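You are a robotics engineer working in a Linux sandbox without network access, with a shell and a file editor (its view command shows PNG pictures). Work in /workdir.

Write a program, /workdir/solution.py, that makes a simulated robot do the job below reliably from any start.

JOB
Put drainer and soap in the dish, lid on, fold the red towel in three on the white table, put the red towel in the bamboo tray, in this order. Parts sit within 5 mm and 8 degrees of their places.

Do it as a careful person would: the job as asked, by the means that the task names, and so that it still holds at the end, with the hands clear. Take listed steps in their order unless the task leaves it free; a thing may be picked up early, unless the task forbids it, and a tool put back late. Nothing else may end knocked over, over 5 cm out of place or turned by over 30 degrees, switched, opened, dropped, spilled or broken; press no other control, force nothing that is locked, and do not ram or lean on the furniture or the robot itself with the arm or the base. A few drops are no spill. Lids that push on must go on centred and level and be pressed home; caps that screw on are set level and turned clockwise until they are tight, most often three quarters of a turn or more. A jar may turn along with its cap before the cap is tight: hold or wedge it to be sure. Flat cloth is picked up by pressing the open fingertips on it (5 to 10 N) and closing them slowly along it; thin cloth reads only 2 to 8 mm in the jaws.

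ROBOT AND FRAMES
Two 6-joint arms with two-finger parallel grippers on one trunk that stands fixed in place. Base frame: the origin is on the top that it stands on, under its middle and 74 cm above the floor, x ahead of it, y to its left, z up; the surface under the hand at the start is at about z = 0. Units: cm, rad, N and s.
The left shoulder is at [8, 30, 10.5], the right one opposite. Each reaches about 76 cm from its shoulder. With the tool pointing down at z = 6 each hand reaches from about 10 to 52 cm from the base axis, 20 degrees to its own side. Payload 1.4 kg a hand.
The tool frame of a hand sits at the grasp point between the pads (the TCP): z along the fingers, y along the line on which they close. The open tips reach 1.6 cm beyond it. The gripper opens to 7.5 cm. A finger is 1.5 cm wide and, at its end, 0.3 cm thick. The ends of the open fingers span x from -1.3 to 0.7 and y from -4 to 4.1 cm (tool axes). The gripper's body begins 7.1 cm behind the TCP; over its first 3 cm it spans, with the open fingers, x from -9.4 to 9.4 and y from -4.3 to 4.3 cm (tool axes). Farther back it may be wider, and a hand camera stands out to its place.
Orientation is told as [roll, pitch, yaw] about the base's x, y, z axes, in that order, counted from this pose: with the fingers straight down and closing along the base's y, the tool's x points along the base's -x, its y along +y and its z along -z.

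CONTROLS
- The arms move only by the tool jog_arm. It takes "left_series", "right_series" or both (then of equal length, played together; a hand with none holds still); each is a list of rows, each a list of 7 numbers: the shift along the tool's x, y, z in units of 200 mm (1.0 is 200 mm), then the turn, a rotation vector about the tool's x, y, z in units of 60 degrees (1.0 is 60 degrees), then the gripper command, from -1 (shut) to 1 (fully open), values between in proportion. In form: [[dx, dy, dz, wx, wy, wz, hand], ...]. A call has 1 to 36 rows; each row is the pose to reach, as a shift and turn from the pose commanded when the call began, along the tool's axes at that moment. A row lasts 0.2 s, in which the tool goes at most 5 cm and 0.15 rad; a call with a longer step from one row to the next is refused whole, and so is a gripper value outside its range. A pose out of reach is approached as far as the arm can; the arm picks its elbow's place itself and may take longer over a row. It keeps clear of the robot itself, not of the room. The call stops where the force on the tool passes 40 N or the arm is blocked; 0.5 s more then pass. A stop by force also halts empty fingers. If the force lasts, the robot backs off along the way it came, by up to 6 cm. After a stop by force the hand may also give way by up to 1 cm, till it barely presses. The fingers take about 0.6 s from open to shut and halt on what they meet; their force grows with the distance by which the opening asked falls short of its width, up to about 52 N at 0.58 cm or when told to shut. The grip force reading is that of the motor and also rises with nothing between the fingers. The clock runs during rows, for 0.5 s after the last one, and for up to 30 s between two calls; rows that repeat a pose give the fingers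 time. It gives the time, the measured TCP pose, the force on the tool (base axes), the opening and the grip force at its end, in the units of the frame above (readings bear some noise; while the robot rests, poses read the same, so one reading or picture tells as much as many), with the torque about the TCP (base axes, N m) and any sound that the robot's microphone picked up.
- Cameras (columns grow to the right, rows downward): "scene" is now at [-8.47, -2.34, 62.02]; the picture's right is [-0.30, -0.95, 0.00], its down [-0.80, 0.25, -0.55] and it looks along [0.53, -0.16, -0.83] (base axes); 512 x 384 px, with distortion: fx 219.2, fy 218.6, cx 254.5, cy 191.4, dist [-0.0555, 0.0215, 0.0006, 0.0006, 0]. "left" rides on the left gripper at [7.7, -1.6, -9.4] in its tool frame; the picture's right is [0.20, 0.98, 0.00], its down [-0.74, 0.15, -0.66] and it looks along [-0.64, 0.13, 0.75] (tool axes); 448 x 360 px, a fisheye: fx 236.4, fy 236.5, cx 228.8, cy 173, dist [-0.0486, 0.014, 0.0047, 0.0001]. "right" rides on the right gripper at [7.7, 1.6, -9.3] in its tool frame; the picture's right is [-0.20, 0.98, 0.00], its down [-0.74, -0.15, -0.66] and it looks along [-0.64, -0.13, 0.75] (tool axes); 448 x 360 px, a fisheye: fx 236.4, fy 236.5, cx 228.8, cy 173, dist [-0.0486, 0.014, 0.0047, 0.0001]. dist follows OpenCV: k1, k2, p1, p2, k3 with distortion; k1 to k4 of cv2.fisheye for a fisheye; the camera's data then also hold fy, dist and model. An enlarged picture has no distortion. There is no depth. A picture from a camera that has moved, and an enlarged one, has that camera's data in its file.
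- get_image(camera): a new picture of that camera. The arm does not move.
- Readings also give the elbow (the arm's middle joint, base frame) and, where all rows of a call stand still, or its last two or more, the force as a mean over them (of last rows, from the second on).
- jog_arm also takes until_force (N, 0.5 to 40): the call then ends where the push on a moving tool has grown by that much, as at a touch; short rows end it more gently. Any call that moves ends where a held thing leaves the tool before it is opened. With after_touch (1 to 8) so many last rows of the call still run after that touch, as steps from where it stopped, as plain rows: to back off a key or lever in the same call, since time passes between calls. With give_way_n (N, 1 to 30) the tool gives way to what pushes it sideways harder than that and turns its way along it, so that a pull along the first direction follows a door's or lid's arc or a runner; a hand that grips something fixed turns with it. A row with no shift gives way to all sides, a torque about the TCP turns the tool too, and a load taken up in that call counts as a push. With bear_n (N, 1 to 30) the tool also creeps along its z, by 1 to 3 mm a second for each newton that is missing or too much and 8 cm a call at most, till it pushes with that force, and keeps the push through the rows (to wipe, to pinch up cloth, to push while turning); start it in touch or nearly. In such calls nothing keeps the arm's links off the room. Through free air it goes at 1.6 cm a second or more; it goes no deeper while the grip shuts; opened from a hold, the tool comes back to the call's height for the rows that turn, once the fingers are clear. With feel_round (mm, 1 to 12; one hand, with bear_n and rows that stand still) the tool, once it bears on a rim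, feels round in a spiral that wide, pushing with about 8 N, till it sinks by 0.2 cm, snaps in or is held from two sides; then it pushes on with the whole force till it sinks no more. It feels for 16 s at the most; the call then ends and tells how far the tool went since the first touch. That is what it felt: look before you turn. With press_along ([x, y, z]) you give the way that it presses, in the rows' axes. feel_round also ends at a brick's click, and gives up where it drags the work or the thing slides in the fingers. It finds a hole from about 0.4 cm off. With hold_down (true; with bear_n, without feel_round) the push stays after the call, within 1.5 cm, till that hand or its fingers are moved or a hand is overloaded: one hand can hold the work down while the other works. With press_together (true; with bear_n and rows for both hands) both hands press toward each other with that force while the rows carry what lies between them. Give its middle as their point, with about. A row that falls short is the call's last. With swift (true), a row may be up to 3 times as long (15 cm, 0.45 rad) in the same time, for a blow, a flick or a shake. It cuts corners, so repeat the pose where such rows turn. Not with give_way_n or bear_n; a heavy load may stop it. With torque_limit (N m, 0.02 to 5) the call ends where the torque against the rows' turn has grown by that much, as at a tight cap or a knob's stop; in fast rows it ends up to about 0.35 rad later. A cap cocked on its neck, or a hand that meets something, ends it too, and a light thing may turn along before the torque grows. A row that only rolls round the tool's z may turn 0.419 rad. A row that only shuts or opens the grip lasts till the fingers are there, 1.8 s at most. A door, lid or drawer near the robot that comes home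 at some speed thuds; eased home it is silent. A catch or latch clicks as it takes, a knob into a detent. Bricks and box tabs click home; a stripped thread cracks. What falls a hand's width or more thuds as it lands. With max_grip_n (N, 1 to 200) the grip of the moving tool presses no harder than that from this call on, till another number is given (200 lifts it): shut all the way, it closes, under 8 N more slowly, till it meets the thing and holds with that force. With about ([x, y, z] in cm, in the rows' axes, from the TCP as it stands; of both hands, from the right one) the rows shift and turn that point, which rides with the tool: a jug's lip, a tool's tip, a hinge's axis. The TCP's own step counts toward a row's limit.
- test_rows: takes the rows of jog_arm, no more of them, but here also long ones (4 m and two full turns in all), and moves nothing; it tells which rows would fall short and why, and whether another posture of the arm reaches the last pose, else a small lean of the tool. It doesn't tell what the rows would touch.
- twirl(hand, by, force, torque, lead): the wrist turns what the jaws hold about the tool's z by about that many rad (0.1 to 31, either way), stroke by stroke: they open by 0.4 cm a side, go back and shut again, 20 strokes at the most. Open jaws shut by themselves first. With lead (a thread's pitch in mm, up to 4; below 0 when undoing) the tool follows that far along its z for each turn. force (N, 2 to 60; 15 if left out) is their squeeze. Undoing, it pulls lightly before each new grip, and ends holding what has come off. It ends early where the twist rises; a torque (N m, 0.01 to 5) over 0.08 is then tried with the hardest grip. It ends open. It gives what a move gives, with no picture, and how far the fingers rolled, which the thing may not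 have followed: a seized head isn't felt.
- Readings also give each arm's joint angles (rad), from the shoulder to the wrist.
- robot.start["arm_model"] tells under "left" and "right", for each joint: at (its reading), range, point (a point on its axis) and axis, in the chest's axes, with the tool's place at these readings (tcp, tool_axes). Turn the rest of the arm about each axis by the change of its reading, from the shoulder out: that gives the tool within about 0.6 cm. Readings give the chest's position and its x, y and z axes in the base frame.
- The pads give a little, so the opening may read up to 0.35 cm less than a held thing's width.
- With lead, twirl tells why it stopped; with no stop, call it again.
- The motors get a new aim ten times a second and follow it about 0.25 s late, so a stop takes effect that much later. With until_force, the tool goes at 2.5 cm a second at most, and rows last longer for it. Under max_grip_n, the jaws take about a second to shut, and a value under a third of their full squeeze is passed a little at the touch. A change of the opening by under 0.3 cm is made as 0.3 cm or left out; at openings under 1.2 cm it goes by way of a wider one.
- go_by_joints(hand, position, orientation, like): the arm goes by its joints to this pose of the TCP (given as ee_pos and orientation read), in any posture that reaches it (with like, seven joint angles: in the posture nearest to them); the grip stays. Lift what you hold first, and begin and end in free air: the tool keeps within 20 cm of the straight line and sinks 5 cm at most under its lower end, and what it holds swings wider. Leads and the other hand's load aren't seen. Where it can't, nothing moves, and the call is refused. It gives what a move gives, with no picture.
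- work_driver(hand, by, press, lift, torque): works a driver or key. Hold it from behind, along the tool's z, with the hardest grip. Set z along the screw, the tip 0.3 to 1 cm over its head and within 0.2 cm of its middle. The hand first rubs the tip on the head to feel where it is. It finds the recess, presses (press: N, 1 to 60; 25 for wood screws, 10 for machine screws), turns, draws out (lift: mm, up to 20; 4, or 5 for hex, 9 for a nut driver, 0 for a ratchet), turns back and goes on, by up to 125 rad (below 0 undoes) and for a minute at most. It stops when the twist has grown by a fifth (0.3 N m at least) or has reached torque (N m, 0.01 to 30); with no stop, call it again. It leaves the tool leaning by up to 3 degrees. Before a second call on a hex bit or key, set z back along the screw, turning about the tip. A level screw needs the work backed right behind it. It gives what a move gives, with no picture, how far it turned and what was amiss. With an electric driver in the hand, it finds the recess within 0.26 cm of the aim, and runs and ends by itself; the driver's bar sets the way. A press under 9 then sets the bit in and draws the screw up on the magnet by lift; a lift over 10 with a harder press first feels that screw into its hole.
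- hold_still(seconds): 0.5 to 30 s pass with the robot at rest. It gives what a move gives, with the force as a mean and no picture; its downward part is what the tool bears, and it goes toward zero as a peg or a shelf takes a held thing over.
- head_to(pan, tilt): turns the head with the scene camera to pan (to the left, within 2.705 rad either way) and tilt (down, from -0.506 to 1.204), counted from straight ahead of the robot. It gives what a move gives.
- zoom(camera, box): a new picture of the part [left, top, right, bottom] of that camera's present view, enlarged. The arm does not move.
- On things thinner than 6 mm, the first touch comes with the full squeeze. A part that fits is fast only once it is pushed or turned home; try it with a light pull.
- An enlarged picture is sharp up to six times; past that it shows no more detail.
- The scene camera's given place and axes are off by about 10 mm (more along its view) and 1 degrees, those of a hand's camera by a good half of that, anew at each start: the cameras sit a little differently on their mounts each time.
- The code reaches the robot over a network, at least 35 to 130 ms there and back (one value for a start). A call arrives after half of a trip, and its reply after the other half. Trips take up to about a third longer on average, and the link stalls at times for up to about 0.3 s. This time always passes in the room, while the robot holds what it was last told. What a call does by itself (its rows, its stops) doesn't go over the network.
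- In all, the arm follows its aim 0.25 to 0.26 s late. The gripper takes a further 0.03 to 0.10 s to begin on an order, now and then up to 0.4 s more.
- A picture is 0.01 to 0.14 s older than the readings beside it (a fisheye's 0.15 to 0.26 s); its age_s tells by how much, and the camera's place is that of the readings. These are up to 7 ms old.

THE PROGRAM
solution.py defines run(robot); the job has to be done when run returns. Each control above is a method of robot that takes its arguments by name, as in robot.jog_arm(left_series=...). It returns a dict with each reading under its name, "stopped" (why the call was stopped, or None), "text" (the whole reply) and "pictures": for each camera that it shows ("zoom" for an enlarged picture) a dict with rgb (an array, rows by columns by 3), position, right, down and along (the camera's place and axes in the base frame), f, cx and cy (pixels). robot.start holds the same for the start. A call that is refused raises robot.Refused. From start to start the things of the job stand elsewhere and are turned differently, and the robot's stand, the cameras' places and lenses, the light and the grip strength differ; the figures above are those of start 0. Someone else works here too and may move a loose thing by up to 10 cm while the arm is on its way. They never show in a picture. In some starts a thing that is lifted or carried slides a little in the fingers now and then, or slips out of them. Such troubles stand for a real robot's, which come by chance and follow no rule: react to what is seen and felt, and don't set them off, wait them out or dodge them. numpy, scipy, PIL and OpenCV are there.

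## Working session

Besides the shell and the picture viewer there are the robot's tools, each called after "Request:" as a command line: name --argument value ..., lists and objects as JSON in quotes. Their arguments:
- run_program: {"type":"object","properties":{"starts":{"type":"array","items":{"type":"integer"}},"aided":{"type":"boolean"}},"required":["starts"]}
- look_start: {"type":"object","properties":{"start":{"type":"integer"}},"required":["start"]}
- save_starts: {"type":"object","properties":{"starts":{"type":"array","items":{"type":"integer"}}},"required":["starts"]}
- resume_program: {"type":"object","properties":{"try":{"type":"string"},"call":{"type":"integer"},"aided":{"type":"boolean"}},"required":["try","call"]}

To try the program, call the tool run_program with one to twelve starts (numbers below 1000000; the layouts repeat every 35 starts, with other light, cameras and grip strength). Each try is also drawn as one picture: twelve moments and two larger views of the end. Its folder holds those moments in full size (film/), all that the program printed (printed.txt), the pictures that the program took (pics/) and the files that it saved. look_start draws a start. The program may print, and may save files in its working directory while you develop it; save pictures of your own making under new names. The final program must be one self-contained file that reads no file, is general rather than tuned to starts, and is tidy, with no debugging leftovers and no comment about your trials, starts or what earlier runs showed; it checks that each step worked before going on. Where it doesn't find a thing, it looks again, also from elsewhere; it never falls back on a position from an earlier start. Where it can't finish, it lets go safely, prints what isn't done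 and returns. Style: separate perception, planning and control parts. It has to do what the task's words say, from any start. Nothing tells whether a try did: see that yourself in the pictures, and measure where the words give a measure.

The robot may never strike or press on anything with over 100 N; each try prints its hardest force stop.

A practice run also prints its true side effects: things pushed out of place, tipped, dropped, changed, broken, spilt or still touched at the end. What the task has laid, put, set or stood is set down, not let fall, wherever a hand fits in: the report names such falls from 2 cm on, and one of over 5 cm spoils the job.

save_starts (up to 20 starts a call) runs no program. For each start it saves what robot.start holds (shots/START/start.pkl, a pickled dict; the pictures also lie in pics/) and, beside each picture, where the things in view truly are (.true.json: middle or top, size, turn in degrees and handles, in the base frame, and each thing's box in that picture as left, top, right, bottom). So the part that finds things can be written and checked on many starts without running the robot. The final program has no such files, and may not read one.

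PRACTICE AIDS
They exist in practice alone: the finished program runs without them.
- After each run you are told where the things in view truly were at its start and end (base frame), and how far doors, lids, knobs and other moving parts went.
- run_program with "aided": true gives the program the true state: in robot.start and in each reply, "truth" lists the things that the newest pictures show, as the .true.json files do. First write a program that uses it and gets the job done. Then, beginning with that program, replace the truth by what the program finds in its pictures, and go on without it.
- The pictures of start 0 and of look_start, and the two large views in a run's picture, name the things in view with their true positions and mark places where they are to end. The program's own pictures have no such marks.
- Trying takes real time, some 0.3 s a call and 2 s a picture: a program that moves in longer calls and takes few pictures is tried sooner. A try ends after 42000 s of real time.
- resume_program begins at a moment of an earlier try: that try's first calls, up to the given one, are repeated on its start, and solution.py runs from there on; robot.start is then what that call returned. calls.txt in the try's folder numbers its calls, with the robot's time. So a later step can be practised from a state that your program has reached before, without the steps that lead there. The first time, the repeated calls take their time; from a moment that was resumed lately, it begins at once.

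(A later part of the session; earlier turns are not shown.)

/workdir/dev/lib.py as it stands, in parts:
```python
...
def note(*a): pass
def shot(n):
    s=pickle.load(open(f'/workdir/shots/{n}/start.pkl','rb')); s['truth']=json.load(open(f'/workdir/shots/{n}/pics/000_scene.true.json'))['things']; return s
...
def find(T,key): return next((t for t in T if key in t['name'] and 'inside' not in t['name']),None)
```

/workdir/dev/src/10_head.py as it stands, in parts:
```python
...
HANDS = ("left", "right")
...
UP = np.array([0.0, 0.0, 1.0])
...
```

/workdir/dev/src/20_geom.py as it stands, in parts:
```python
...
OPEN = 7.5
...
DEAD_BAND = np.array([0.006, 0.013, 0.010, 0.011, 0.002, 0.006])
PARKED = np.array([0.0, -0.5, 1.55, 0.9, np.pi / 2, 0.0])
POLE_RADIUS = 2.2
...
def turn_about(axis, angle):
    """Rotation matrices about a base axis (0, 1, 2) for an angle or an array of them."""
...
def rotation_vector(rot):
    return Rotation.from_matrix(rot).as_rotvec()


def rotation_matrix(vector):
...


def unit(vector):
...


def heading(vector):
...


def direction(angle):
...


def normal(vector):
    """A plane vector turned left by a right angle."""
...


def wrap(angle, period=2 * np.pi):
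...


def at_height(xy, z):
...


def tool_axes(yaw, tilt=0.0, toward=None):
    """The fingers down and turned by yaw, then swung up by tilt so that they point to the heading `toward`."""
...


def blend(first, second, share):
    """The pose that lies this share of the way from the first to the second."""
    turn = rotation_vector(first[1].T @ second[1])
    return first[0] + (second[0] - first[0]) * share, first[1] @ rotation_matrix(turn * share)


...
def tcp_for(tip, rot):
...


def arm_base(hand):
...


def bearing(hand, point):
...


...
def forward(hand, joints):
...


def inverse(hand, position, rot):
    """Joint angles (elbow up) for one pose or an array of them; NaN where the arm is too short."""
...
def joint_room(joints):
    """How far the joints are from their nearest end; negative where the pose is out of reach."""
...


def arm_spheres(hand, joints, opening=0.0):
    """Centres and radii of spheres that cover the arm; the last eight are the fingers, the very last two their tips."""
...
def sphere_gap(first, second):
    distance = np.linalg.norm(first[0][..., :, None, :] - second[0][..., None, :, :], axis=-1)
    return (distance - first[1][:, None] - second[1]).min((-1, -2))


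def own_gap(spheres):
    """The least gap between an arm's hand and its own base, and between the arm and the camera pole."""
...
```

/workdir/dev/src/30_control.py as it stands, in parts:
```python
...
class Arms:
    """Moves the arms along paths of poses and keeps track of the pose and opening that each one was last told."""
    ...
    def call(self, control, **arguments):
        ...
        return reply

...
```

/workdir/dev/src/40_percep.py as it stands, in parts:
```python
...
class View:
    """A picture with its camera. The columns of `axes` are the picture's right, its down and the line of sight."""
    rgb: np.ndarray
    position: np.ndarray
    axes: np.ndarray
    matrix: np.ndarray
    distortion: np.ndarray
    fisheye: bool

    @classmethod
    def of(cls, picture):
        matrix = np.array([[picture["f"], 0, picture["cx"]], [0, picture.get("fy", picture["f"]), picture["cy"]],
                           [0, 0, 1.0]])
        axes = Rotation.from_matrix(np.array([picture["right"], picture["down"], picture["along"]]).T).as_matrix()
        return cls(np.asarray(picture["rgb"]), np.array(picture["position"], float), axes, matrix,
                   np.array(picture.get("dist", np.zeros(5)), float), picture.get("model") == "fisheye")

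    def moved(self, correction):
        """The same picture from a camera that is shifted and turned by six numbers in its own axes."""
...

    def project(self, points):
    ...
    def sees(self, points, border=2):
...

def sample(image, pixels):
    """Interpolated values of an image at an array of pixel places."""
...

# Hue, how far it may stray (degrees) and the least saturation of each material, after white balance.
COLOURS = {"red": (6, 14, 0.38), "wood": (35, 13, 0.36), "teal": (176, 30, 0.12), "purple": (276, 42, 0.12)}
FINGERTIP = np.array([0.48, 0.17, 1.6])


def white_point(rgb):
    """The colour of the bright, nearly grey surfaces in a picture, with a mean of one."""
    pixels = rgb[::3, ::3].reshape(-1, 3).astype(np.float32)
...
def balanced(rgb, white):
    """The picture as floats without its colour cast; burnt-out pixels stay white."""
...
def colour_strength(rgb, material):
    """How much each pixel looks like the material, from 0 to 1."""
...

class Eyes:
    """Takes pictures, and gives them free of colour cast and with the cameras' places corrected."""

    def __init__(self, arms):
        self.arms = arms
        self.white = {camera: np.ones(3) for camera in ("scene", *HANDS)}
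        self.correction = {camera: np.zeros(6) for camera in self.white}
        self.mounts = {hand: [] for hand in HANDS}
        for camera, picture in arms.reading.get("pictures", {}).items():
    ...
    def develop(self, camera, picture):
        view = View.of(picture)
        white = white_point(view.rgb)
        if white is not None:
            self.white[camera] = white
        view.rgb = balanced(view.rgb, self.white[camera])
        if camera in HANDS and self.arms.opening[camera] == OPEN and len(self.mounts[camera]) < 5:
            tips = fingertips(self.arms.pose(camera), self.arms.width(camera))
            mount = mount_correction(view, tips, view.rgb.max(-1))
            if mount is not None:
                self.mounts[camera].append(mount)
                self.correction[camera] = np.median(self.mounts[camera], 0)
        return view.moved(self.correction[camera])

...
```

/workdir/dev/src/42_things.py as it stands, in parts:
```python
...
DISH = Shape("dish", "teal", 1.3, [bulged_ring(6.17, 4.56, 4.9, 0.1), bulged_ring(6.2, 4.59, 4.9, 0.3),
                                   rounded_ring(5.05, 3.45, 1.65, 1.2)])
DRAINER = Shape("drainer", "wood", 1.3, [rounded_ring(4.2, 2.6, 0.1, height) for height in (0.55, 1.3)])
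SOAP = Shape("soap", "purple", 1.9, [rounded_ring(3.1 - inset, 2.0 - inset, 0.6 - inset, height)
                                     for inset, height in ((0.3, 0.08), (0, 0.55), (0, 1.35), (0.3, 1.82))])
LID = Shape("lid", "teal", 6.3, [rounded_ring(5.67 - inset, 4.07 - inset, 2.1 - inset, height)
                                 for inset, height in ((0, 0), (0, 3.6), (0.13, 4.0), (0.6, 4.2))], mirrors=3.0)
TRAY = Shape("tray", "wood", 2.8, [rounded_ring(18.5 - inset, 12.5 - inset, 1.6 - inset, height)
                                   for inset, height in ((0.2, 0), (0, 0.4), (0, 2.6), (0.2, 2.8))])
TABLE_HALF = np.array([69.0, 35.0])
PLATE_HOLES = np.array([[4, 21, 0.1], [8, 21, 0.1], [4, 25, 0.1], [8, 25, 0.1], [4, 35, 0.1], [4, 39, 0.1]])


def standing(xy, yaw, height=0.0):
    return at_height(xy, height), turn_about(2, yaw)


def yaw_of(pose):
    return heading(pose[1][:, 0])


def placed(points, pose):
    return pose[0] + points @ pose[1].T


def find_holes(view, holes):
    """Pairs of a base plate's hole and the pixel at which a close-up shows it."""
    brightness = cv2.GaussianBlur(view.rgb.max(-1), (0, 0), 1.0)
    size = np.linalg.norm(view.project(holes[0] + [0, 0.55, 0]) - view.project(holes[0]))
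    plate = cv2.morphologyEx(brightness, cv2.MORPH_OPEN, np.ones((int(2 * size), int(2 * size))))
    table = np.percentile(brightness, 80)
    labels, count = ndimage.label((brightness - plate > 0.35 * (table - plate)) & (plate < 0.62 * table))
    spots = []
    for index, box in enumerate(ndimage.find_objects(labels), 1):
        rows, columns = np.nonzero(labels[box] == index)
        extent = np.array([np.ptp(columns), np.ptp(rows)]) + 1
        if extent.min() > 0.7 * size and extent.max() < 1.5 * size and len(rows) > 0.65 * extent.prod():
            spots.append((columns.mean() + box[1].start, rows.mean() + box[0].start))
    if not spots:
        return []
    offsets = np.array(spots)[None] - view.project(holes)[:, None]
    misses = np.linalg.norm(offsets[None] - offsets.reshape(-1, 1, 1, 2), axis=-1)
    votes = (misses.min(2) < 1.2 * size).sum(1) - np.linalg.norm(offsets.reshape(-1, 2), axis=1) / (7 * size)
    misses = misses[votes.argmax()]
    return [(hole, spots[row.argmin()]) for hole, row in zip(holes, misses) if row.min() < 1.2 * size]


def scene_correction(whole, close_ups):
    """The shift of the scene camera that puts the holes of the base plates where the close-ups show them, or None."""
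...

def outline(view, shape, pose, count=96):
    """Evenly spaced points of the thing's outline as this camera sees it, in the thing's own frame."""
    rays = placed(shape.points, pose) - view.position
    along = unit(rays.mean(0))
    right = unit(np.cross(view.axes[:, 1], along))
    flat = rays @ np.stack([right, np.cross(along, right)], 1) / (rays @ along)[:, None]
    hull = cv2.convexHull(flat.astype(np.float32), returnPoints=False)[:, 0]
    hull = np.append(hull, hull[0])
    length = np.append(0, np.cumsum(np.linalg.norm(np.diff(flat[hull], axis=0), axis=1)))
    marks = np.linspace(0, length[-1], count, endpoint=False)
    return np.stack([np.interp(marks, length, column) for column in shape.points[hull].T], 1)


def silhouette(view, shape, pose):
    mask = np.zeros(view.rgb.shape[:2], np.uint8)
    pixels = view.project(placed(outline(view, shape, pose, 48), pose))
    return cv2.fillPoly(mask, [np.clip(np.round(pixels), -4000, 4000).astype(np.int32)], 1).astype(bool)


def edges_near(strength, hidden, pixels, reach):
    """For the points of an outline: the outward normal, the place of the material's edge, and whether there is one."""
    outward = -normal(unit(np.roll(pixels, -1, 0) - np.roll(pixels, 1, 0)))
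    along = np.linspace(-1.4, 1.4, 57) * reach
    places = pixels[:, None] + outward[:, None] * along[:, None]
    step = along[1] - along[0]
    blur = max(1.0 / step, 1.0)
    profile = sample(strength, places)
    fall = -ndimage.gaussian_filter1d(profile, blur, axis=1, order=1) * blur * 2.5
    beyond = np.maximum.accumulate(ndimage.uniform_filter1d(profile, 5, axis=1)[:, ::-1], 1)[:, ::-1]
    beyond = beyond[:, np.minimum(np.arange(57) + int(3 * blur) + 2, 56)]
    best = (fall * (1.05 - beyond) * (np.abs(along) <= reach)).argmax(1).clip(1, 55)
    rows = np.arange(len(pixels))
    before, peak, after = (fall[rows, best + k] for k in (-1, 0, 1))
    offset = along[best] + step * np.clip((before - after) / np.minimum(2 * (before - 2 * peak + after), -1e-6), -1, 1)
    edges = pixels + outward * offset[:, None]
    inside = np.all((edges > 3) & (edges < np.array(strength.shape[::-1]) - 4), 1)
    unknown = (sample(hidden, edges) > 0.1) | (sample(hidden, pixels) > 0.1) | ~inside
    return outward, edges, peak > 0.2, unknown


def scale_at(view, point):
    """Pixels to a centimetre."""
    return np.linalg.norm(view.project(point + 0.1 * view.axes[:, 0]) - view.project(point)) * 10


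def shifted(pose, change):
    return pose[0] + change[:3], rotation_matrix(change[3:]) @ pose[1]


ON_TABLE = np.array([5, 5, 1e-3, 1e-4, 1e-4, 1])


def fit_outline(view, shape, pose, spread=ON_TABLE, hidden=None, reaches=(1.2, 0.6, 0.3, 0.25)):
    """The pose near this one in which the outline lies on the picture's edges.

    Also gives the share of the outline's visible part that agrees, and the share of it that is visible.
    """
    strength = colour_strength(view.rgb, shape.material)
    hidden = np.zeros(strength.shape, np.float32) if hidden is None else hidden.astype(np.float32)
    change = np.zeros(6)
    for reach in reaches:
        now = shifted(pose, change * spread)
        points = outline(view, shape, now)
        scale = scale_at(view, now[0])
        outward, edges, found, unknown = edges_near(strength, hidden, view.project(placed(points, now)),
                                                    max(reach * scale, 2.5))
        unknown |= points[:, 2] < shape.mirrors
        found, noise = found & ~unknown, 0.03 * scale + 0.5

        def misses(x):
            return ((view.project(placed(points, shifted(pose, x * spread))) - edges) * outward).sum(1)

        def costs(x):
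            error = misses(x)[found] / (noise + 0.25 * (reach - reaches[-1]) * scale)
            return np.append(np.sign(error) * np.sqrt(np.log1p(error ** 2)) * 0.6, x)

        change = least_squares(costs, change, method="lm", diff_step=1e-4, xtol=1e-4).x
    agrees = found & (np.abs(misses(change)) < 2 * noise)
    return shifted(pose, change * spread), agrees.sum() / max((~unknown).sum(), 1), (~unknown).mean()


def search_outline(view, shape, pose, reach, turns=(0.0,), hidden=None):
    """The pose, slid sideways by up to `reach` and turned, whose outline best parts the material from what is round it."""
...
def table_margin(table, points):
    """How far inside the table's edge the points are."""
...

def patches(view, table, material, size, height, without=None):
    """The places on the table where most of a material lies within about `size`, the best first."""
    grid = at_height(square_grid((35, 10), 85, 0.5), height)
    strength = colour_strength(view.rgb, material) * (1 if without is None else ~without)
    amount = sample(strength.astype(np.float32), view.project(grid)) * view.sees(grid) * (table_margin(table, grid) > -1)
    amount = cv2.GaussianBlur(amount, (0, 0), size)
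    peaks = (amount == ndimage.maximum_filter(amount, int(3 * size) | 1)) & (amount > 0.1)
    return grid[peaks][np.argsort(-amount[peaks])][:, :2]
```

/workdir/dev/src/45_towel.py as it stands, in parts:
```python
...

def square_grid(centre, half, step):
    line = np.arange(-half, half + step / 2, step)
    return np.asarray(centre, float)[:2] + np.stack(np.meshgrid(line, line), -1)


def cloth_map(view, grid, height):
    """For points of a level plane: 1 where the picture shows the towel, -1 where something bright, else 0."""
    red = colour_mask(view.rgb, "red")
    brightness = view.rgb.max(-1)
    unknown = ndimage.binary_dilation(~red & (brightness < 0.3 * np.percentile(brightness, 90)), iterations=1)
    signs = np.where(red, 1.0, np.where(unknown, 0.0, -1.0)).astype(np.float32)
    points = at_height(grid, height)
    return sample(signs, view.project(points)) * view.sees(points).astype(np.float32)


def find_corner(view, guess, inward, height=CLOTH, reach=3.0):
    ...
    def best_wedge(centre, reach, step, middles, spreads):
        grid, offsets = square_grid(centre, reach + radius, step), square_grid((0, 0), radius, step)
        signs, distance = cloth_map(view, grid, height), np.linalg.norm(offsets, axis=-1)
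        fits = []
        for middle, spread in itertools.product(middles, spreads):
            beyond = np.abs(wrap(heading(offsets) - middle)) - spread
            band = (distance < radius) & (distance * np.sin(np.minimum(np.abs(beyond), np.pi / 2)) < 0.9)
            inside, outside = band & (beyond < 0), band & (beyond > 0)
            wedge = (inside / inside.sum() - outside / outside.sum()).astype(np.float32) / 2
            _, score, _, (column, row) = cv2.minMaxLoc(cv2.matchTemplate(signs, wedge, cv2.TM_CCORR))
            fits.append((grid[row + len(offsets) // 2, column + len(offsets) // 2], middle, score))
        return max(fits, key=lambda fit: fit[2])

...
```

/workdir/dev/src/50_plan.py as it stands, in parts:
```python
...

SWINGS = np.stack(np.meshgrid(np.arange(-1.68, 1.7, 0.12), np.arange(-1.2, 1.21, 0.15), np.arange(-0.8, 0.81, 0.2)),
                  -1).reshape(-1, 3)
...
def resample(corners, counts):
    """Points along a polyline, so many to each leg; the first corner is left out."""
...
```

View /workdir/dev/t.png

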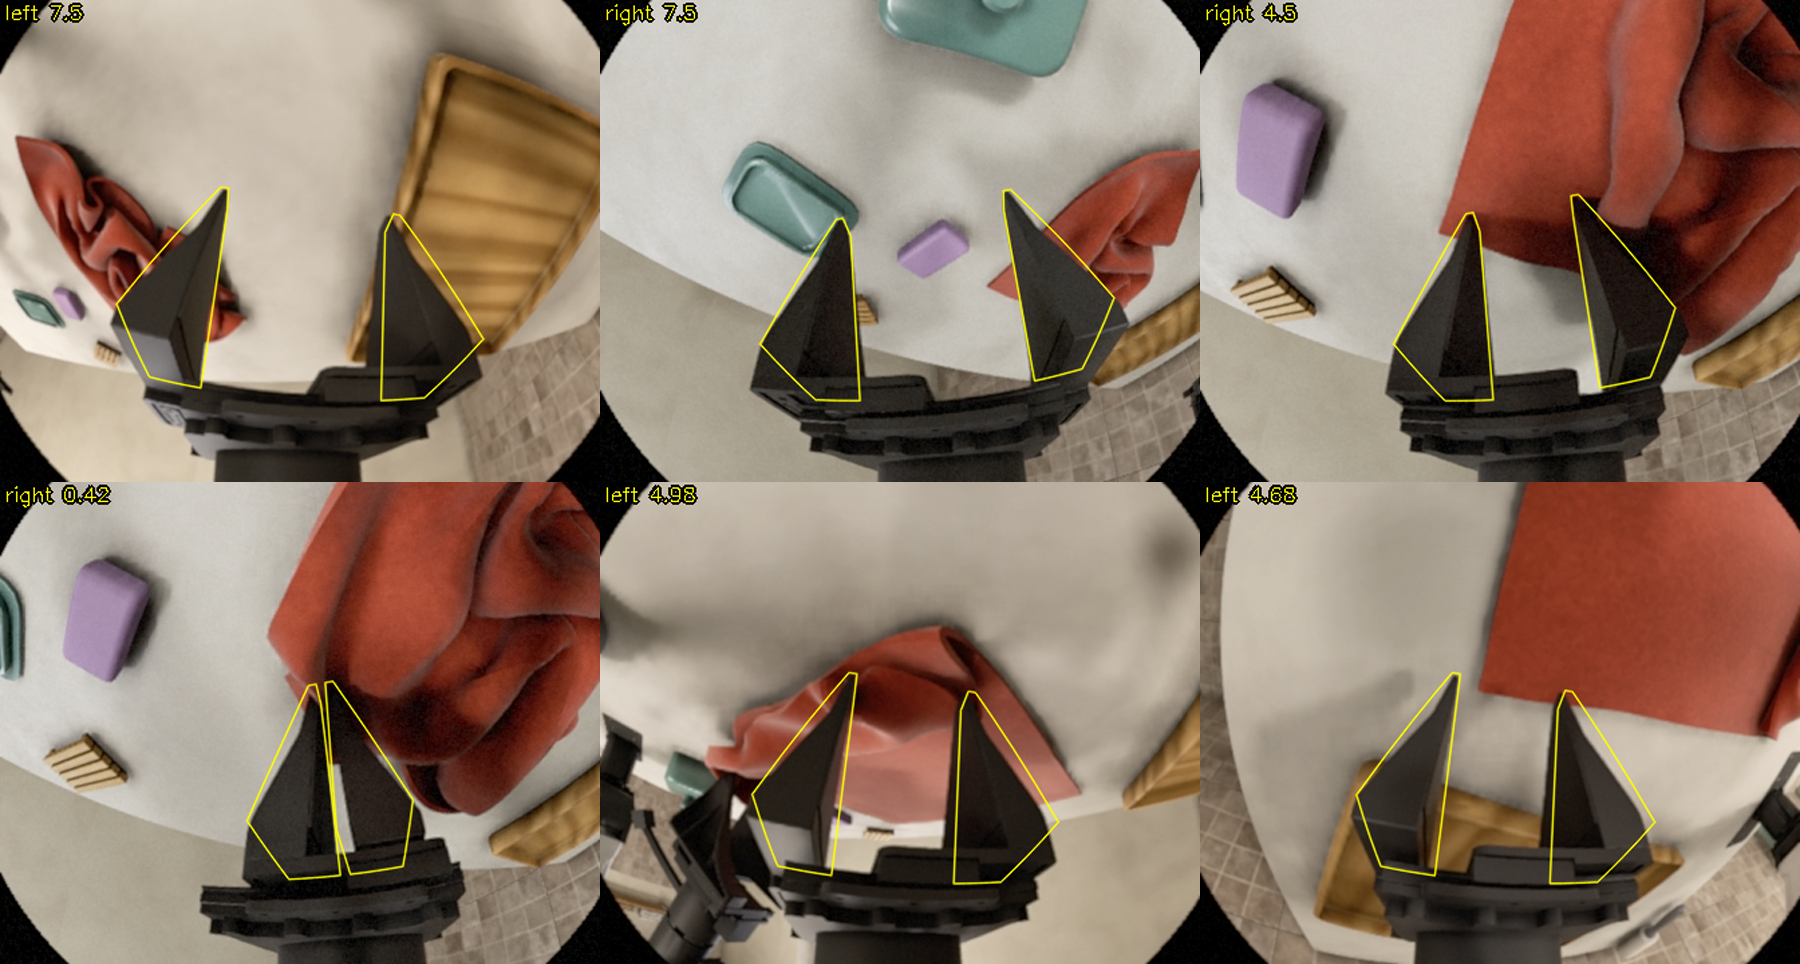

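```bash
cd /workdir && python3 - <<'E'
p='/workdir/dev/src/20_geom.py'; s=open(p).read()
s=s.replace("PARKED = np.array([0.0, -0.5, 1.55, 0.9, np.pi / 2, 0.0])","PARKED = np.array([0.0, -0.62, 1.42, 1.0, np.pi / 2, 0.0])")
s=s.replace('''def blend(first''','''def standing(xy, yaw, height=0.0):
    return at_height(xy, height), turn_about(2, yaw)


def yaw_of(pose):
    return heading(pose[1][..., 0])


def placed(points, pose):
    return pose[0] + points @ pose[1].T


def compose(outer, inner):
    return placed(inner[0], outer), outer[1] @ inner[1]


def inverted(pose):
    return -pose[0] @ pose[1], pose[1].T


def raised(pose, by):
    return pose[0] + by * UP, pose[1]


def distance(first, second):
    """How far apart two places are, seen from above."""
    return np.linalg.norm(np.asarray(first, float)[..., :2] - np.asarray(second, float)[..., :2], axis=-1)


def square_grid(centre, half, step):
    line = np.arange(-half, half + step / 2, step)
    return np.asarray(centre, float)[:2] + np.stack(np.meshgrid(line, line), -1)


def blend(first''')
s=s.replace("    distance = np.linalg.norm(first[0][..., :, None, :] - second[0][..., None, :, :], axis=-1)\n    return (distance - first[1]","    apart = np.linalg.norm(first[0][..., :, None, :] - second[0][..., None, :, :], axis=-1)\n    return (apart - first[1]")
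open(p,'w').write(s)

p='/workdir/dev/src/45_towel.py'; s=open(p).read()
a=s.index('def square_grid'); b=s.index('def cloth_map'); s=s[:a]+s[b:]
s=s.replace("signs, distance = cloth_map","signs, out = cloth_map").replace("(distance < radius) & (distance * np","(out < radius) & (out * np")
open(p,'w').write(s)

p='/workdir/dev/src/42_things.py'; s=open(p).read()
a=s.index('def standing'); b=s.index('def find_holes'); c=s.index('def outline')
holes=s[b:c]; s=s[:a]+s[c:]
s=s.replace('''PLATE_HOLES = np.array([[4, 21, 0.1], [8, 21, 0.1], [4, 25, 0.1], [8, 25, 0.1], [4, 35, 0.1], [4, 39, 0.1]])
''','''SEAT = {DRAINER: 0.4, SOAP: 1.7, LID: 0.4}
''')
s=s.replace('''def edges_near(''','''def material_map(view, shape):
    """Where the picture shows the thing's material, with its slots filled in."""
    strength = colour_strength(view.rgb, shape.material)
    if shape is DRAINER:
        slot = int(0.45 * view.matrix[0, 0] / (view.position[2] / max(-view.axes[2, 2], 0.6))) | 1
        strength = cv2.morphologyEx(strength, cv2.MORPH_CLOSE, cv2.getStructuringElement(cv2.MORPH_ELLIPSE, (slot + 2,) * 2))
    return strength


def edges_near(''')
s=s.replace("strength = colour_strength(view.rgb, shape.material)\n    hidden = np.zeros(strength.shape, np.float32) if hidden is None else hidden.astype(np.float32)","strength, hidden = material_map(view, shape), (view.hidden | hidden).astype(np.float32)")
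s=s.replace("strength = colour_strength(view.rgb, shape.material)\n    known = np.ones_like(strength) if hidden is None else 1 - hidden.astype(np.float32)","strength, known = material_map(view, shape), (~(view.hidden | hidden)).astype(np.float32)")
s=s.replace("hidden=None","hidden=False")
s=s.replace('''def silhouette(view, shape, pose):
    mask = np.zeros(view.rgb.shape[:2], np.uint8)
    pixels = view.project(placed(outline(view, shape, pose, 48), pose))
    return cv2.fillPoly(mask, [np.clip(np.round(pixels), -4000, 4000).astype(np.int32)], 1).astype(bool)
''','''def silhouette(view, shape, pose, margin=0.0):
    pixels = view.project(placed(outline(view, shape, pose, 48), pose))
    return hull_mask(view, [pixels], margin * scale_at(view, pose[0]))
''')
a=s.index('def scale_at'); b=s.index('def shifted'); s=s[:a]+s[b:]
s=s.replace("without=None","without=False").replace("strength = colour_strength(view.rgb, material) * (1 if without is None else ~without)","strength = colour_strength(view.rgb, material) * ~(view.hidden | without)")
open(p,'w').write(s)

p='/workdir/dev/src/40_percep.py'; s=open(p).read()
s=s.replace('''    fisheye: bool

''','''    fisheye: bool
    hidden: np.ndarray = False

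''').replace('''    """A picture with its camera. The columns of `axes` are the picture's right, its down and the line of sight."""''','''    """A picture with its camera.

    The columns of `axes` are the picture's right, its down and the line of sight; `hidden` marks the robot itself.
    """''')
s=s.replace('"wood": (35, 13, 0.36)','"wood": (35, 13, 0.29)')
s=s.replace('''# Hue, how far''','''def scale_at(view, point):
    """Pixels to a centimetre."""
    return np.linalg.norm(view.project(point + 0.1 * view.axes[:, 0]) - view.project(point)) * 10


def hull_mask(view, groups, margin=0.0):
    """The pixels inside the convex hull of any of these groups of pixels, or within a margin of it."""
    mask = np.zeros(view.rgb.shape[:2], np.uint8)
    for pixels in groups:
        hull = cv2.convexHull(np.clip(np.round(pixels), -4000, 4000).astype(np.int32).reshape(-1, 2))
        cv2.fillPoly(mask, [hull], 1)
        cv2.polylines(mask, [hull], True, 1, 1 + int(2 * margin))
    return mask.astype(bool)


# Hue, how far''')
s=s.replace('''FINGERTIP = np.array([0.48, 0.17, 1.6])
''','''FINGERTIP = np.array([0.48, 0.17, 1.6])
FINGER = np.array([[0.55, 0, 1.6], [0.55, 0.35, 1.6], [-0.6, 0, 1.6], [0.6, 0, -1], [-1.3, 0, -1], [0.5, 2.4, -5],
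                   [0.5, 2.6, -7], [0.3, 0, -7], [-4, 0, -7], [-4, 2.6, -7], [-0.3, 1.3, -2]])
PLATE_HOLES = np.array([[4, 21, 0.1], [8, 21, 0.1], [4, 25, 0.1], [8, 25, 0.1], [4, 35, 0.1], [4, 39, 0.1]])
''')
a=s.index('class Eyes')
s=s[:a]+holes+'''def robot_mask(view, camera, arms):
    """The part of a picture that the robot hides."""
    if camera in HANDS:
        fingers = [placed((FINGER + [0, arms.width(camera) / 2, 0]) * [1, side, 1], arms.pose(camera)) for side in (-1, 1)]
        unlit = ndimage.binary_opening(view.rgb.max(-1) < 0.1, iterations=4)
        return hull_mask(view, [view.project(finger) for finger in fingers], 3) | ndimage.binary_dilation(unlit, iterations=4)
    groups = []
    for hand in HANDS:
        for centre, radius in list(zip(*arm_spheres(hand, arms.joints(hand), arms.width(hand))))[5:]:
            ray = unit(centre - view.position)
            if ray @ view.axes[:, 2] > 0.5:
                across = unit(np.cross(ray, view.axes[:, 1]))
                ring = direction(np.arange(0, 6.2, 0.52)) @ np.stack([across, np.cross(ray, across)])
                groups.append(view.project(centre + radius * ring))
    return hull_mask(view, groups)


'''+s[a:]
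a=s.index("        return view.moved(self.correction[camera])")
s=s[:a]+'''        return self.corrected(camera, view)

    def corrected(self, camera, view):
        view = view.moved(self.correction[camera])
        return replace(view, hidden=robot_mask(view, camera, self.arms))

    def look(self, camera):
        return self.develop(camera, self.arms.call("get_image", camera=camera)["pictures"][camera])

    def enlarge(self, camera, whole, points):
        """A close-up that holds these points; `whole` is a picture of that camera from where it is now."""
        pixels = whole.project(np.reshape(points, (-1, 3)))
        frame = np.array(whole.rgb.shape[1::-1], float)
        size = frame * np.clip((np.ptp(pixels, axis=0) / frame).max(), 1 / 6, 0.98)
        corner = np.clip((pixels.min(0) + pixels.max(0) - size) / 2, 0, frame - size - 0.01)
        reply = self.arms.call("zoom", camera=camera, box=[float(value) for value in (*corner, *(corner + size))])
        view = View.of(reply["pictures"]["zoom"])
        view.rgb = balanced(view.rgb, self.white[camera])
        return self.corrected(camera, view)

    def calibrate_scene(self):
        """Corrects the scene camera's place by the base plates, which have to be in view."""
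        self.correction["scene"] = np.zeros(6)
        whole = self.look("scene")
        plates = {hand: self.enlarge("scene", whole, arm_base(hand) + [[-6, -13, 0], [6, 13, 0]]) for hand in HANDS}
        correction = scene_correction(whole, plates)
        if correction is not None:
            self.correction["scene"] = correction
        return correction is not None
'''
open(p,'w').write(s)
E
cat > dev/src/44_scene.py <<'E'
# ======================================================================================================================
# Perception: the scene
# ======================================================================================================================

ALL_TURNS = np.radians(np.arange(0, 180, 10))
IN_AIR = np.array([1.5, 1.5, 1.0, 0.05, 0.05, 0.1])


@dataclass
class Scene:
    """What is known of the table top: the things' poses, other tall things, and points of the towel with its height."""
    table: tuple
    poses: dict = field(default_factory=dict)
    clutter: list = field(default_factory=list)
    cloth: np.ndarray = field(default_factory=lambda: np.zeros((0, 3)))

    def rest_height(self, shape, xy):
        in_dish = shape in SEAT and DISH in self.poses and distance(xy, self.poses[DISH][0]) < 2.5
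        return SEAT[shape] if in_dish else 0.0

    def seat(self, shape):
        """Where a part belongs."""
        return raised(self.poses[DISH], SEAT[shape])

    def seat_error(self, shape):
        """How far a part is from its place, and by what angle."""
        pose, seat = self.poses[shape], self.seat(shape)
        return np.linalg.norm(pose[0] - seat[0]), abs(wrap(yaw_of(pose) - yaw_of(seat), np.pi))


def confusing(view, shape, poses):
    """The part of a picture in which other things cover this one's outline or blend with it."""
    mask = np.zeros(view.rgb.shape[:2], bool)
    for other, pose in poses.items():
        above = shape in poses and pose[0][2] + other.height > poses[shape][0][2] + shape.height + 0.2
        if other is not shape and (above or other.material == shape.material) and view.sees(pose[0], -200):
            mask |= silhouette(view, other, pose, 0.25)
    return mask


def around(pose, shape, margin):
    return placed(shape.points * (1 + margin / np.append(shape.half, shape.height)), pose)


def fit_on_table(view, shape, pose, scene, reach, turns):
    hidden = confusing(view, shape, {**scene.poses, shape: pose})
    pose, _ = search_outline(view, shape, pose, reach, turns, hidden)
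    pose = standing(pose[0], yaw_of(pose), scene.rest_height(shape, pose[0]))
    reaches = (2.0, 1.0, 0.6) if shape is TRAY else (0.9, 0.5, 0.3, 0.25)
    pose, agrees, visible = fit_outline(view, shape, pose, ON_TABLE, hidden, reaches)
    return standing(pose[0], yaw_of(pose), pose[0][2]), agrees * min(visible / 0.2, 1)


def find_thing(eyes, camera, whole, shape, scene):
    """Looks for a thing where it was last seen, then wherever its colour shows. Gives its pose, or None."""
    sure, best = 0.85 if shape.material == "teal" else 0.6, (None, 0.4)
    if shape in scene.poses:
        last = scene.poses[shape]
        last = standing(last[0], yaw_of(last), scene.rest_height(shape, last[0]))
        view = eyes.enlarge(camera, whole, around(last, shape, 2.5))
        best = max(best, fit_on_table(view, shape, last, scene, 1.0, (-0.12, 0.0, 0.12)), key=lambda fit: fit[1])
    others = {other: pose for other, pose in scene.poses.items() if other.material == shape.material}
    size = 16 if shape is TRAY else 5
    for xy in patches(whole, scene.table, shape.material, size, 1.0, confusing(whole, shape, others))[:4]:
        if best[1] > sure:
            break
        guess = standing(xy, 0.0, scene.rest_height(shape, xy))
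        view = eyes.enlarge(camera, whole, at_height(square_grid(xy, shape.half[0] + 5, 2), 1.0))
        best = max(best, fit_on_table(view, shape, guess, scene, 0.25 * size + 2.5, ALL_TURNS), key=lambda fit: fit[1])
    note('found', shape.name, best[1], best[0] and best[0][0])
    return best[0]


def find_clutter(view, scene):
    """Places of greenish things other than the dish and its lid."""
    known = [pose[0] for shape, pose in scene.poses.items() if shape.material == "teal"]
    return [xy for xy in patches(view, scene.table, "teal", 5, 6.0) if all(distance(xy, place) > 11 for place in known)]


def cloth_points(view, table):
    """Points that cover the towel, with a guess at its height: low near its outline, higher within."""
    grid = at_height(square_grid((35, 10), 75, 1.0), 1.0)
    red = (sample(colour_strength(view.rgb, "red"), view.project(grid)) > 0.5) & view.sees(grid)
    red = ndimage.binary_opening(red & (table_margin(table, grid) > -8))
    height = np.minimum(1.5 + 1.2 * ndimage.distance_transform_edt(red), 6.5)
    return at_height(grid[::3, ::3], height[::3, ::3])[red[::3, ::3]]


def fit_by_hand(view, shape, poses, reach, spread=IN_AIR):
    """The pose of a thing in a hand's picture, as the arm's readings place it, or None if it is not about there."""
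    hidden = confusing(view, shape, poses)
    pose = search_outline(view, shape, poses[shape], reach, (-0.1, 0.0, 0.1), hidden)[0] if reach else poses[shape]
    pose, agrees, visible = fit_outline(view, shape, pose, spread, hidden, (0.9, 0.5, 0.3, 0.25))
    note('fit', shape.name, agrees, visible, pose[0] - poses[shape][0], np.degrees(rotation_vector(pose[1] @ poses[shape][1].T)))
    keep_fit(view, shape, pose, hidden)
    return pose if agrees > 0.55 and visible > 0.12 else None
E
python3 - <<'E'
p='/workdir/dev/src/50_plan.py'; s=open(p).read()
a=s.index('SWINGS =')
s=s[:a]+'''class Obstacles:
    """What stands on the table, as upright blocks: x, y, yaw, half length, half width, corner radius and height."""

    def __init__(self, scene, without=(), cloth=True):
        rows = [(*xy, 0, 6, 6, 6, 12) for xy in scene.clutter]
        rows += [(x, y, 0, 2.4, 2.4, 2.4, z) for x, y, z in scene.cloth if cloth]
        for shape, pose in scene.poses.items():
            if shape not in without:
                x, y, z = pose[0]
                rows.append((x, y, yaw_of(pose), *shape.half, 0.2 * shape.half.min(), z + shape.points[:, 2].max()))
                rows.append((x, y, 0, 1, 1, 1, z + shape.height))
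        along = scene.table[1][:2, 0]
        along = along * np.sign(along @ (scene.poses[TRAY][0] - scene.table[0])[:2])
        rows.append((*(scene.table[0][:2] + along * (TABLE_HALF[0] + 50)), heading(along), 51, 150, 1, 200))
        self.blocks = np.array(rows, float)

    def gap(self, centres, radii):
        """The least gap between the blocks and a set of spheres, or each of an array of such sets."""
        x, y, yaw, half_length, half_width, radius, height = self.blocks.T
        dx, dy = centres[..., :1] - x, centres[..., 1:2] - y
        along = np.abs(dx * np.cos(yaw) + dy * np.sin(yaw)) - half_length + radius
        across = np.abs(dy * np.cos(yaw) - dx * np.sin(yaw)) - half_width + radius
        side = np.hypot(np.maximum(along, 0), np.maximum(across, 0)) + np.minimum(np.maximum(along, across), 0) - radius
        top = centres[..., 2:] - height
        apart = np.hypot(np.maximum(side, 0), np.maximum(top, 0)) + np.minimum(np.maximum(side, top), 0)
        return (apart.min(-1) - radii).min(-1)

    def arm_gap(self, hand, joints, opening):
        """The least gap between an arm and the blocks, the robot itself or, but for the fingers, the table."""
        centres, radii = arm_spheres(hand, joints, opening)
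        table = (centres[..., 7:-6, 2] - radii[7:-6]).min(-1)
        return np.minimum(np.minimum(self.gap(centres[..., 7:, :], radii[7:]), table), own_gap((centres, radii)))

    def allow(self, hand, poses, opening, room=0.08, gap=0.5):
        """Which of an array of tool poses the arm can take up."""
        joints = inverse(hand, *poses)
        allowed = np.array(joint_room(joints) > room)
        allowed[allowed] = self.arm_gap(hand, joints[allowed], opening) > gap
        return allowed


def other_hand(hand):
    return HANDS[1 - HANDS.index(hand)]


RAISED = np.array([PARKED[1:5], [0.0, 1.45, 1.2, np.pi / 2], [0.45, 1.1, 0.95, np.pi / 2]])


def joint_path(hand, start, goal, opening, obstacles, other):
    """The shortest of a few ways through free air, as closely spaced joint angles, or None."""
    def above(joints, by):
        tcp, rot = forward(hand, joints)
        options = [inverse(hand, tcp + by * UP, rotation_matrix(-lean * at_height(normal(direction(bearing(hand, tcp))), 0)) @ rot)
                   for lean in (0.0, 0.15, 0.3, 0.5)]
        return [option for option in options if joint_room(option) > 0.03][:1]

    def vias(joints):
        return above(joints, 5) + above(joints, 12) + [np.array([joints[0], *posture, joints[5]]) for posture in RAISED]

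    ways = [[start, *first, *second, goal] for first in [[], *zip(vias(start))] for second in [[], *zip(vias(goal))]]
    for way in sorted(ways, key=lambda way: np.linalg.norm(np.diff(way, axis=0), axis=1).sum()):
        path = np.vstack([start, resample(way, (np.abs(np.diff(way, axis=0)).max(1) / 0.04).astype(int) + 1)])
        spheres = arm_spheres(hand, path, opening)
        tips = spheres[0][:, -2:]
        gaps = np.min([obstacles.arm_gap(hand, path, opening), sphere_gap(spheres, other), tips[..., 2].min(1)], 0)
        gone = np.append(0, np.cumsum(np.linalg.norm(np.diff(tips[:, 0], axis=0), axis=1)))
        if np.all(gaps >= np.minimum(np.minimum(gaps[0] + 0.15 * gone, gaps[-1] + 0.15 * (gone[-1] - gone)) - 0.4, 2.5)):
            return path
    return None


def rows_needed(hand, path):
    """For each point of a path of joint angles, how many rows it takes to get there."""
    tcps, rots = forward(hand, path)
    turns = np.linalg.norm(rotation_vector(np.swapaxes(rots[:-1], 1, 2) @ rots[1:]), axis=1)
    shifts = np.linalg.norm(np.diff(tcps, axis=0), axis=1)
    return np.append(0, np.cumsum(np.maximum(np.maximum(turns / Arms.ROW_TURN, shifts / Arms.ROW_SHIFT), 1e-6))) * 1.06


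def spread_over(hand, path, count):
    """So many points of a path of joint angles, equally far apart in rows."""
    rows = rows_needed(hand, path)
    return np.stack([np.interp(np.linspace(0, rows[-1], count + 1)[1:], rows, column) for column in path.T], 1)


'''+s[a:]
open(p,'w').write(s)
E
cat > dev/src/52_plan_parts.py <<'E'
# ======================================================================================================================
# Planning: moving the parts
# ======================================================================================================================

@dataclass(frozen=True)
class Handling:
    """How a part is held: at what height, how far the tips reach past that, and how high its foot is carried."""
    hold_height: float
    depth: float
    carry_height: float
    over_dish: float
    widths: dict


HANDLING = {DRAINER: Handling(0.95, 0.5, 3.0, 3.0, {0: 5.2, 180: 5.2}),
            SOAP: Handling(1.05, 0.6, 3.2, 3.2, {0: 4.0, 180: 4.0, 90: 6.2, 270: 6.2}),
            LID: Handling(5.8, 1.0, 3.0, 4.5, dict.fromkeys(range(0, 360, 15), 2.0))}
HOVER = 3.2


@dataclass
class Transfer:
    """One hand's way of taking a part to a goal. `grip` is the tool's pose in the part's frame."""
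    hand: str
    grip: tuple
    width: float
    goal: tuple
    into_dish: bool

    @property
    def opening(self):
        return min(self.width + 2.6, OPEN)


class Grips:
    """All the ways of holding a part, as tool poses in the part's frame."""

    def __init__(self, shape):
        handling = HANDLING[shape]
        yaws, tilts = np.array(list(itertools.product(handling.widths, np.arange(-0.6, 0.61, 0.075)))).T
        self.widths = np.array([handling.widths[yaw] for yaw in yaws])
        self.rots = tool_axes(np.radians(yaws), tilts)
        self.tcps = tcp_for(handling.hold_height * UP + handling.depth * self.rots[..., 2], self.rots)
        self.cost = 2 * np.abs(tilts) + 1.5 * (self.widths > 6)

    def costs(self, hand, pose, lift, obstacles):
        """For each grip, how awkward it is with the part at this pose and up to `lift` above; infinite if it can't be."""
        tcps, rots = placed(self.tcps, pose), pose[1] @ self.rots
        allowed = obstacles.allow(hand, (tcps + lift * UP, rots), 0.0, room=0.04)
        for width in np.unique(self.widths):
            pick = allowed & (self.widths == width)
            allowed[pick] = obstacles.allow(hand, (tcps[pick], rots[pick]), min(width + 2.6, OPEN), gap=0.1)
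        joints = inverse(hand, tcps, rots)
        cost = 3 * np.maximum(0.25 - joint_room(joints), 0) + 0.08 * joints[:, 5] ** 2
        return np.where(allowed, cost, np.inf)


def footprint(shape, pose, margin=0.3):
    """Spheres along the lower edge of a thing, for one pose or an array of them."""
    ring = at_height(square_grid((0, 0), 1, 0.5).reshape(-1, 2) * (shape.half - 0.5), 0.5)
    return pose[0][..., None, :] + ring @ np.swapaxes(pose[1], -1, -2), np.full(len(ring), 0.5 + margin)


def body_gap(points):
    """How far points near the table are from the arms' base plates and the camera pole."""
    plates = np.abs(np.abs(points[..., :2]) - (6, 30)) - (4.5, 10.5)
    return np.minimum(np.linalg.norm(np.maximum(plates, 0), axis=-1), distance(points, (0, 0)) - 5.5)


def carry_path(shape, hand, grip, start, goal, scene):
    """Tool poses that take a held part, level and low, from one pose to another, or None."""
    obstacles = Obstacles(scene, without=(shape,))
    vias = np.vstack([(start[0] + goal[0])[:2] / 2, square_grid((30, 0), 60, 4.0).reshape(-1, 2)])
    lengths = distance(vias, start[0]) + distance(vias, goal[0])
    vias = vias[np.argsort(lengths)][np.sort(lengths) < lengths[0] + 30]
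    turn = wrap(yaw_of(goal) - yaw_of(start))
    for extra, via in itertools.product((0.0, 5.0), vias):
        height = max(start[0][2], HANDLING[shape].carry_height) + extra
        counts = [int(distance(via, end[0]) / 2.5) + 2 for end in (start, goal)]
        places = resample([at_height(point, height) for point in (start[0], via, goal[0])], counts)
        places = np.vstack([at_height(start[0], height), places, goal[0]])
        if table_margin(scene.table, places).min() < 2:
            continue
        along = np.linspace(0, 1, len(places))
        for by, power in itertools.product((turn, turn - 2 * np.pi * np.sign(turn)), (1.0, 2.5, 0.4)):
            rots = turn_about(2, yaw_of(start) + by * along ** power)
            poses = places + rots @ grip[0], rots @ grip[1]
            joints = inverse(hand, *poses)
            if joint_room(joints).min() > 0.03 and np.abs(np.diff(joints, axis=0)).max() < 1.2:
                feet = footprint(shape, (places, rots))
                if min(obstacles.gap(*feet).min(), body_gap(feet[0]).min() + 1.5, obstacles.arm_gap(hand, joints, 0).min() - 0.5) > 0:
                    return list(zip(*poses))
    return None


def spare_places(shape, scene, near):
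    """Free places on the table for a part, the nearest first."""
    places = square_grid((30, 0), 60, 4.0).reshape(-1, 2)
    radius = np.linalg.norm(shape.half) + 1.5
    gaps = Obstacles(scene, without=(shape,)).gap(at_height(places, 0.0)[:, None], np.array([radius]))
    places = places[(gaps > 0) & (table_margin(scene.table, places) > radius) & (body_gap(places) > radius)]
    return places[np.argsort(distance(places, scene.poses[shape][0]) + 0.6 * distance(places, near))]


def plan_transfer(shape, scene):
    """The way to put a part in its place or, if no hand can do that in one go, to a place from which one can."""
    grips, start, seat = Grips(shape), scene.poses[shape], scene.seat(shape)
    near = [other for other in (DISH, DRAINER, SOAP) if other in scene.poses and
            distance(scene.poses[other][0], seat[0]) < 2.5]
    at_start = Obstacles(scene, without=(shape, *near) if distance(start[0], seat[0]) < 6 else (shape,))
    at_seat, elsewhere = Obstacles(scene, without=(shape, *near)), Obstacles(scene, without=(shape,))
    seats = [(seat[0], turn_about(2, turn) @ seat[1]) for turn in (0, np.pi)]
    picks = {hand: grips.costs(hand, start, HOVER, at_start) + grips.cost for hand in HANDS}
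    lift = HANDLING[shape].over_dish - SEAT[shape]
    puts = {(hand, k): grips.costs(hand, seats[k], lift, at_seat) for hand in HANDS for k in (0, 1)}

    def best_of(options, into_dish):
        ranked = sorted(((cost[index], index, hand, goal) for hand, goal, cost in options
                         for index in np.argsort(cost)[:3] if np.isfinite(cost[index])), key=lambda option: option[0])
        for _, index, hand, goal in ranked[:5]:
            grip = grips.tcps[index], grips.rots[index]
            height = HANDLING[shape].over_dish if into_dish else HANDLING[shape].carry_height
            if carry_path(shape, hand, grip, start, (at_height(goal[0], height), goal[1]), scene):
                return Transfer(hand, grip, grips.widths[index], goal, into_dish)
        return None

    transfer = best_of([(hand, seats[k], picks[hand] + cost + 0.15 * abs(wrap(yaw_of(seats[k]) - yaw_of(start))))
                        for (hand, k), cost in puts.items()], True)
    finishes = {hand: np.minimum(puts[hand, 0], puts[hand, 1]) + grips.cost for hand in HANDS}
    for xy in spare_places(shape, scene, seat[0])[:80]:
        if transfer:
            break
        options = []
        for yaw in yaw_of(start) + np.radians(np.arange(0, 360, 30)):
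            goal = standing(xy, yaw)
            costs = {hand: grips.costs(hand, goal, HOVER + 2, elsewhere) for hand in HANDS}
            after = min((costs[hand] + finishes[hand]).min() for hand in HANDS)
            options += [(hand, goal, picks[hand] + costs[hand] + after) for hand in HANDS]
        transfer = best_of(options, False)
    return transfer
E
cat > dev/t13.py <<'E'
exec(open('/workdir/dev/lib.py').read())
import time
def true_scene(n):
    st=shot(n); T=st['truth']; t=find(T,'table'); sc=Scene(standing(t['top'][:2],np.radians(t['yaw'])))
    for sh in (TRAY,DISH,DRAINER,SOAP,LID):
        t=find(T,{'soap':'soap bar'}.get(sh.name,sh.name)); sc.poses[sh]=standing(t['centre'][:2],np.radians(t['yaw']+(90 if sh is TRAY else 0)))
    v=View.of(st['pictures']['scene']); v.rgb=balanced(v.rgb,white_point(v.rgb)); sc.cloth=cloth_points(v,sc.table); return sc
if __name__=='__main__':
  for n in range(35):
    sc=true_scene(n); line=f'{n} cloth {len(sc.cloth)}'; t0=time.time()
    for sh in (DRAINER,SOAP,LID):
        line+=f' | {sh.name[:3]}'
        for k in range(3):
            tr=plan_transfer(sh,sc)
            if tr is None: line+=' NONE'; break
            line+=f' {tr.hand[0].upper()} t{np.arccos(-tr.grip[1][2,2]):.2f} w{tr.width}'+('' if tr.into_dish else f' via{tr.goal[0][:2].round()}'); sc.poses[sh]=tr.goal
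            if tr.into_dish: break
        sc.poses[sh]=sc.seat(sh)
    print(line,f'{time.time()-t0:.1f}s',flush=True)
E
cat >> dev/lib.py <<'E'
def keep_fit(*a): pass
E
python3 dev/t13.py
```

```text
0 cloth 46 | dra R t0.00 w5.2 | soa R t0.00 w4.0 | lid R t0.00 w2.0 1.0s
1 cloth 43 | dra R t0.00 w5.2 | soa R t0.15 w4.0 | lid L t0.00 w2.0 via[18. 12.] L t0.00 w2.0 via[18. 12.] L t0.00 w2.0 via[18. 12.] 14.3s
2 cloth 47 | dra R t0.00 w5.2 | soa R t0.00 w4.0 | lid R t0.00 w2.0 0.8s
3 cloth 45 | dra R t0.00 w5.2 | soa R t0.37 w4.0 | lid R t0.07 w2.0 via[ 46. -36.] R t0.07 w2.0 via[ 46. -36.] R t0.07 w2.0 via[ 46. -36.] 11.0s
4 cloth 41 | dra R t0.00 w5.2 | soa R t0.07 w4.0 | lid R t0.00 w2.0 0.9s
5 cloth 42 | dra R t0.00 w5.2 | soa R t0.00 w4.0 | lid R t0.22 w2.0 via[ 50. -20.] R t0.22 w2.0 via[ 50. -20.] R t0.22 w2.0 via[ 50. -20.] 12.7s
6 cloth 47 | dra R t0.00 w5.2 | soa L t0.52 w6.2 | lid R t0.00 w2.0 0.9s
7 cloth 38 | dra R t0.00 w5.2 | soa R t0.15 w4.0 | lid R t0.00 w2.0 0.7s
8 cloth 51 | dra R t0.00 w5.2 | soa NONE | lid R t0.00 w2.0 6.4s
9 cloth 41 | dra R t0.07 w5.2 | soa R t0.15 w4.0 | lid R t0.00 w2.0 via[ 26. -28.] R t0.00 w2.0 via[ 26. -28.] R t0.00 w2.0 via[ 26. -28.] 11.4s
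10 cloth 39 | dra R t0.45 w5.2 | soa L t0.30 w4.0 via[50.  4.] R t0.45 w6.2 | lid R t0.00 w2.0 via[ 26. -24.] R t0.00 w2.0 via[ 26. -24.] R t0.00 w2.0 via[ 26. -24.] 11.9s
11 cloth 42 | dra R t0.15 w5.2 | soa R t0.00 w4.0 | lid R t0.00 w2.0 0.7s
12 cloth 49 | dra R t0.00 w5.2 | soa R t0.00 w4.0 | lid R t0.00 w2.0 0.7s
13 cloth 55 | dra R t0.00 w5.2 | soa R t0.00 w4.0 | lid L t0.00 w2.0 via[26.  4.] L t0.00 w2.0 via[26.  4.] L t0.00 w2.0 via[26.  4.] 9.6s
14 cloth 43 | dra R t0.00 w5.2 | soa R t0.00 w4.0 | lid L t0.00 w2.0 via[14.  4.] R t0.00 w2.0 via[14.  4.] R t0.00 w2.0 via[14.  4.] 10.5s
15 cloth 41 | dra R t0.00 w5.2 | soa R t0.00 w4.0 | lid R t0.00 w2.0 via[ 18. -12.] R t0.00 w2.0 via[ 18. -12.] R t0.00 w2.0 via[ 18. -12.] 8.3s
16 cloth 42 | dra R t0.30 w5.2 | soa R t0.15 w4.0 | lid R t0.00 w2.0 via[ 22. -40.] R t0.00 w2.0 via[ 22. -40.] R t0.00 w2.0 via[ 22. -40.] 14.9s
17 cloth 43 | dra R t0.00 w5.2 | soa R t0.08 w4.0 | lid R t0.00 w2.0 via[ 22. -24.] R t0.00 w2.0 via[ 22. -24.] R t0.00 w2.0 via[ 22. -24.] 11.5s
18 cloth 48 | dra R t0.00 w5.2 | soa R t0.00 w4.0 | lid R t0.00 w2.0 via[ 18. -12.] R t0.00 w2.0 via[ 18. -12.] R t0.00 w2.0 via[ 18. -12.] 10.8s
19 cloth 38 | dra R t0.37 w5.2 | soa R t0.15 w4.0 | lid R t0.00 w2.0 via[ 26. -16.] R t0.00 w2.0 via[ 26. -16.] R t0.00 w2.0 via[ 26. -16.] 13.4s
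20 cloth 52 | dra R t0.00 w5.2 | soa R t0.00 w4.0 | lid R t0.00 w2.0 1.0s
21 cloth 41 | dra R t0.00 w5.2 | soa R t0.00 w4.0 | lid R t0.00 w2.0 0.8s
22 cloth 48 | dra R t0.22 w5.2 | soa R t0.00 w4.0 | lid R t0.00 w2.0 1.6s
23 cloth 45 | dra R t0.00 w5.2 | soa R t0.00 w4.0 | lid R t0.00 w2.0 0.7s
24 cloth 50 | dra R t0.00 w5.2 | soa R t0.00 w4.0 | lid R t0.00 w2.0 via[ 18. -48.] R t0.00 w2.0 via[ 18. -48.] R t0.00 w2.0 via[ 18. -48.] 12.3s
25 cloth 43 | dra NONE | soa R t0.00 w4.0 | lid R t0.00 w2.0 3.4s
26 cloth 38 | dra R t0.00 w5.2 | soa L t0.00 w4.0 | lid R t0.00 w2.0 via[ 22. -12.] R t0.00 w2.0 via[ 22. -12.] R t0.00 w2.0 via[ 22. -12.] 9.7s
27 cloth 50 | dra R t0.07 w5.2 | soa R t0.07 w4.0 | lid R t0.00 w2.0 0.8s
28 cloth 41 | dra R t0.00 w5.2 | soa R t0.00 w4.0 | lid R t0.00 w2.0 0.8s
29 cloth 44 | dra R t0.00 w5.2 | soa R t0.15 w4.0 | lid R t0.00 w2.0 0.7s
30 cloth 45 | dra R t0.30 w5.2 | soa R t0.00 w4.0 | lid R t0.00 w2.0 1.3s
31 cloth 50 | dra R t0.00 w5.2 | soa L t0.00 w4.0 | lid L t0.00 w2.0 via[14.  8.] L t0.00 w2.0 via[14.  8.] L t0.00 w2.0 via[14.  8.] 13.6s
32 cloth 44 | dra R t0.22 w5.2 | soa R t0.00 w4.0 | lid R t0.00 w2.0 0.7s
33 cloth 39 | dra R t0.52 w5.2 | soa R t0.45 w4.0 | lid R t0.00 w2.0 via[ 22. -12.] R t0.00 w2.0 via[ 22. -12.] R t0.00 w2.0 via[ 22. -12.] 10.8s
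34 cloth 51 | dra R t0.00 w5.2 | soa R t0.37 w6.2 | lid R t0.00 w2.0 0.6s
```

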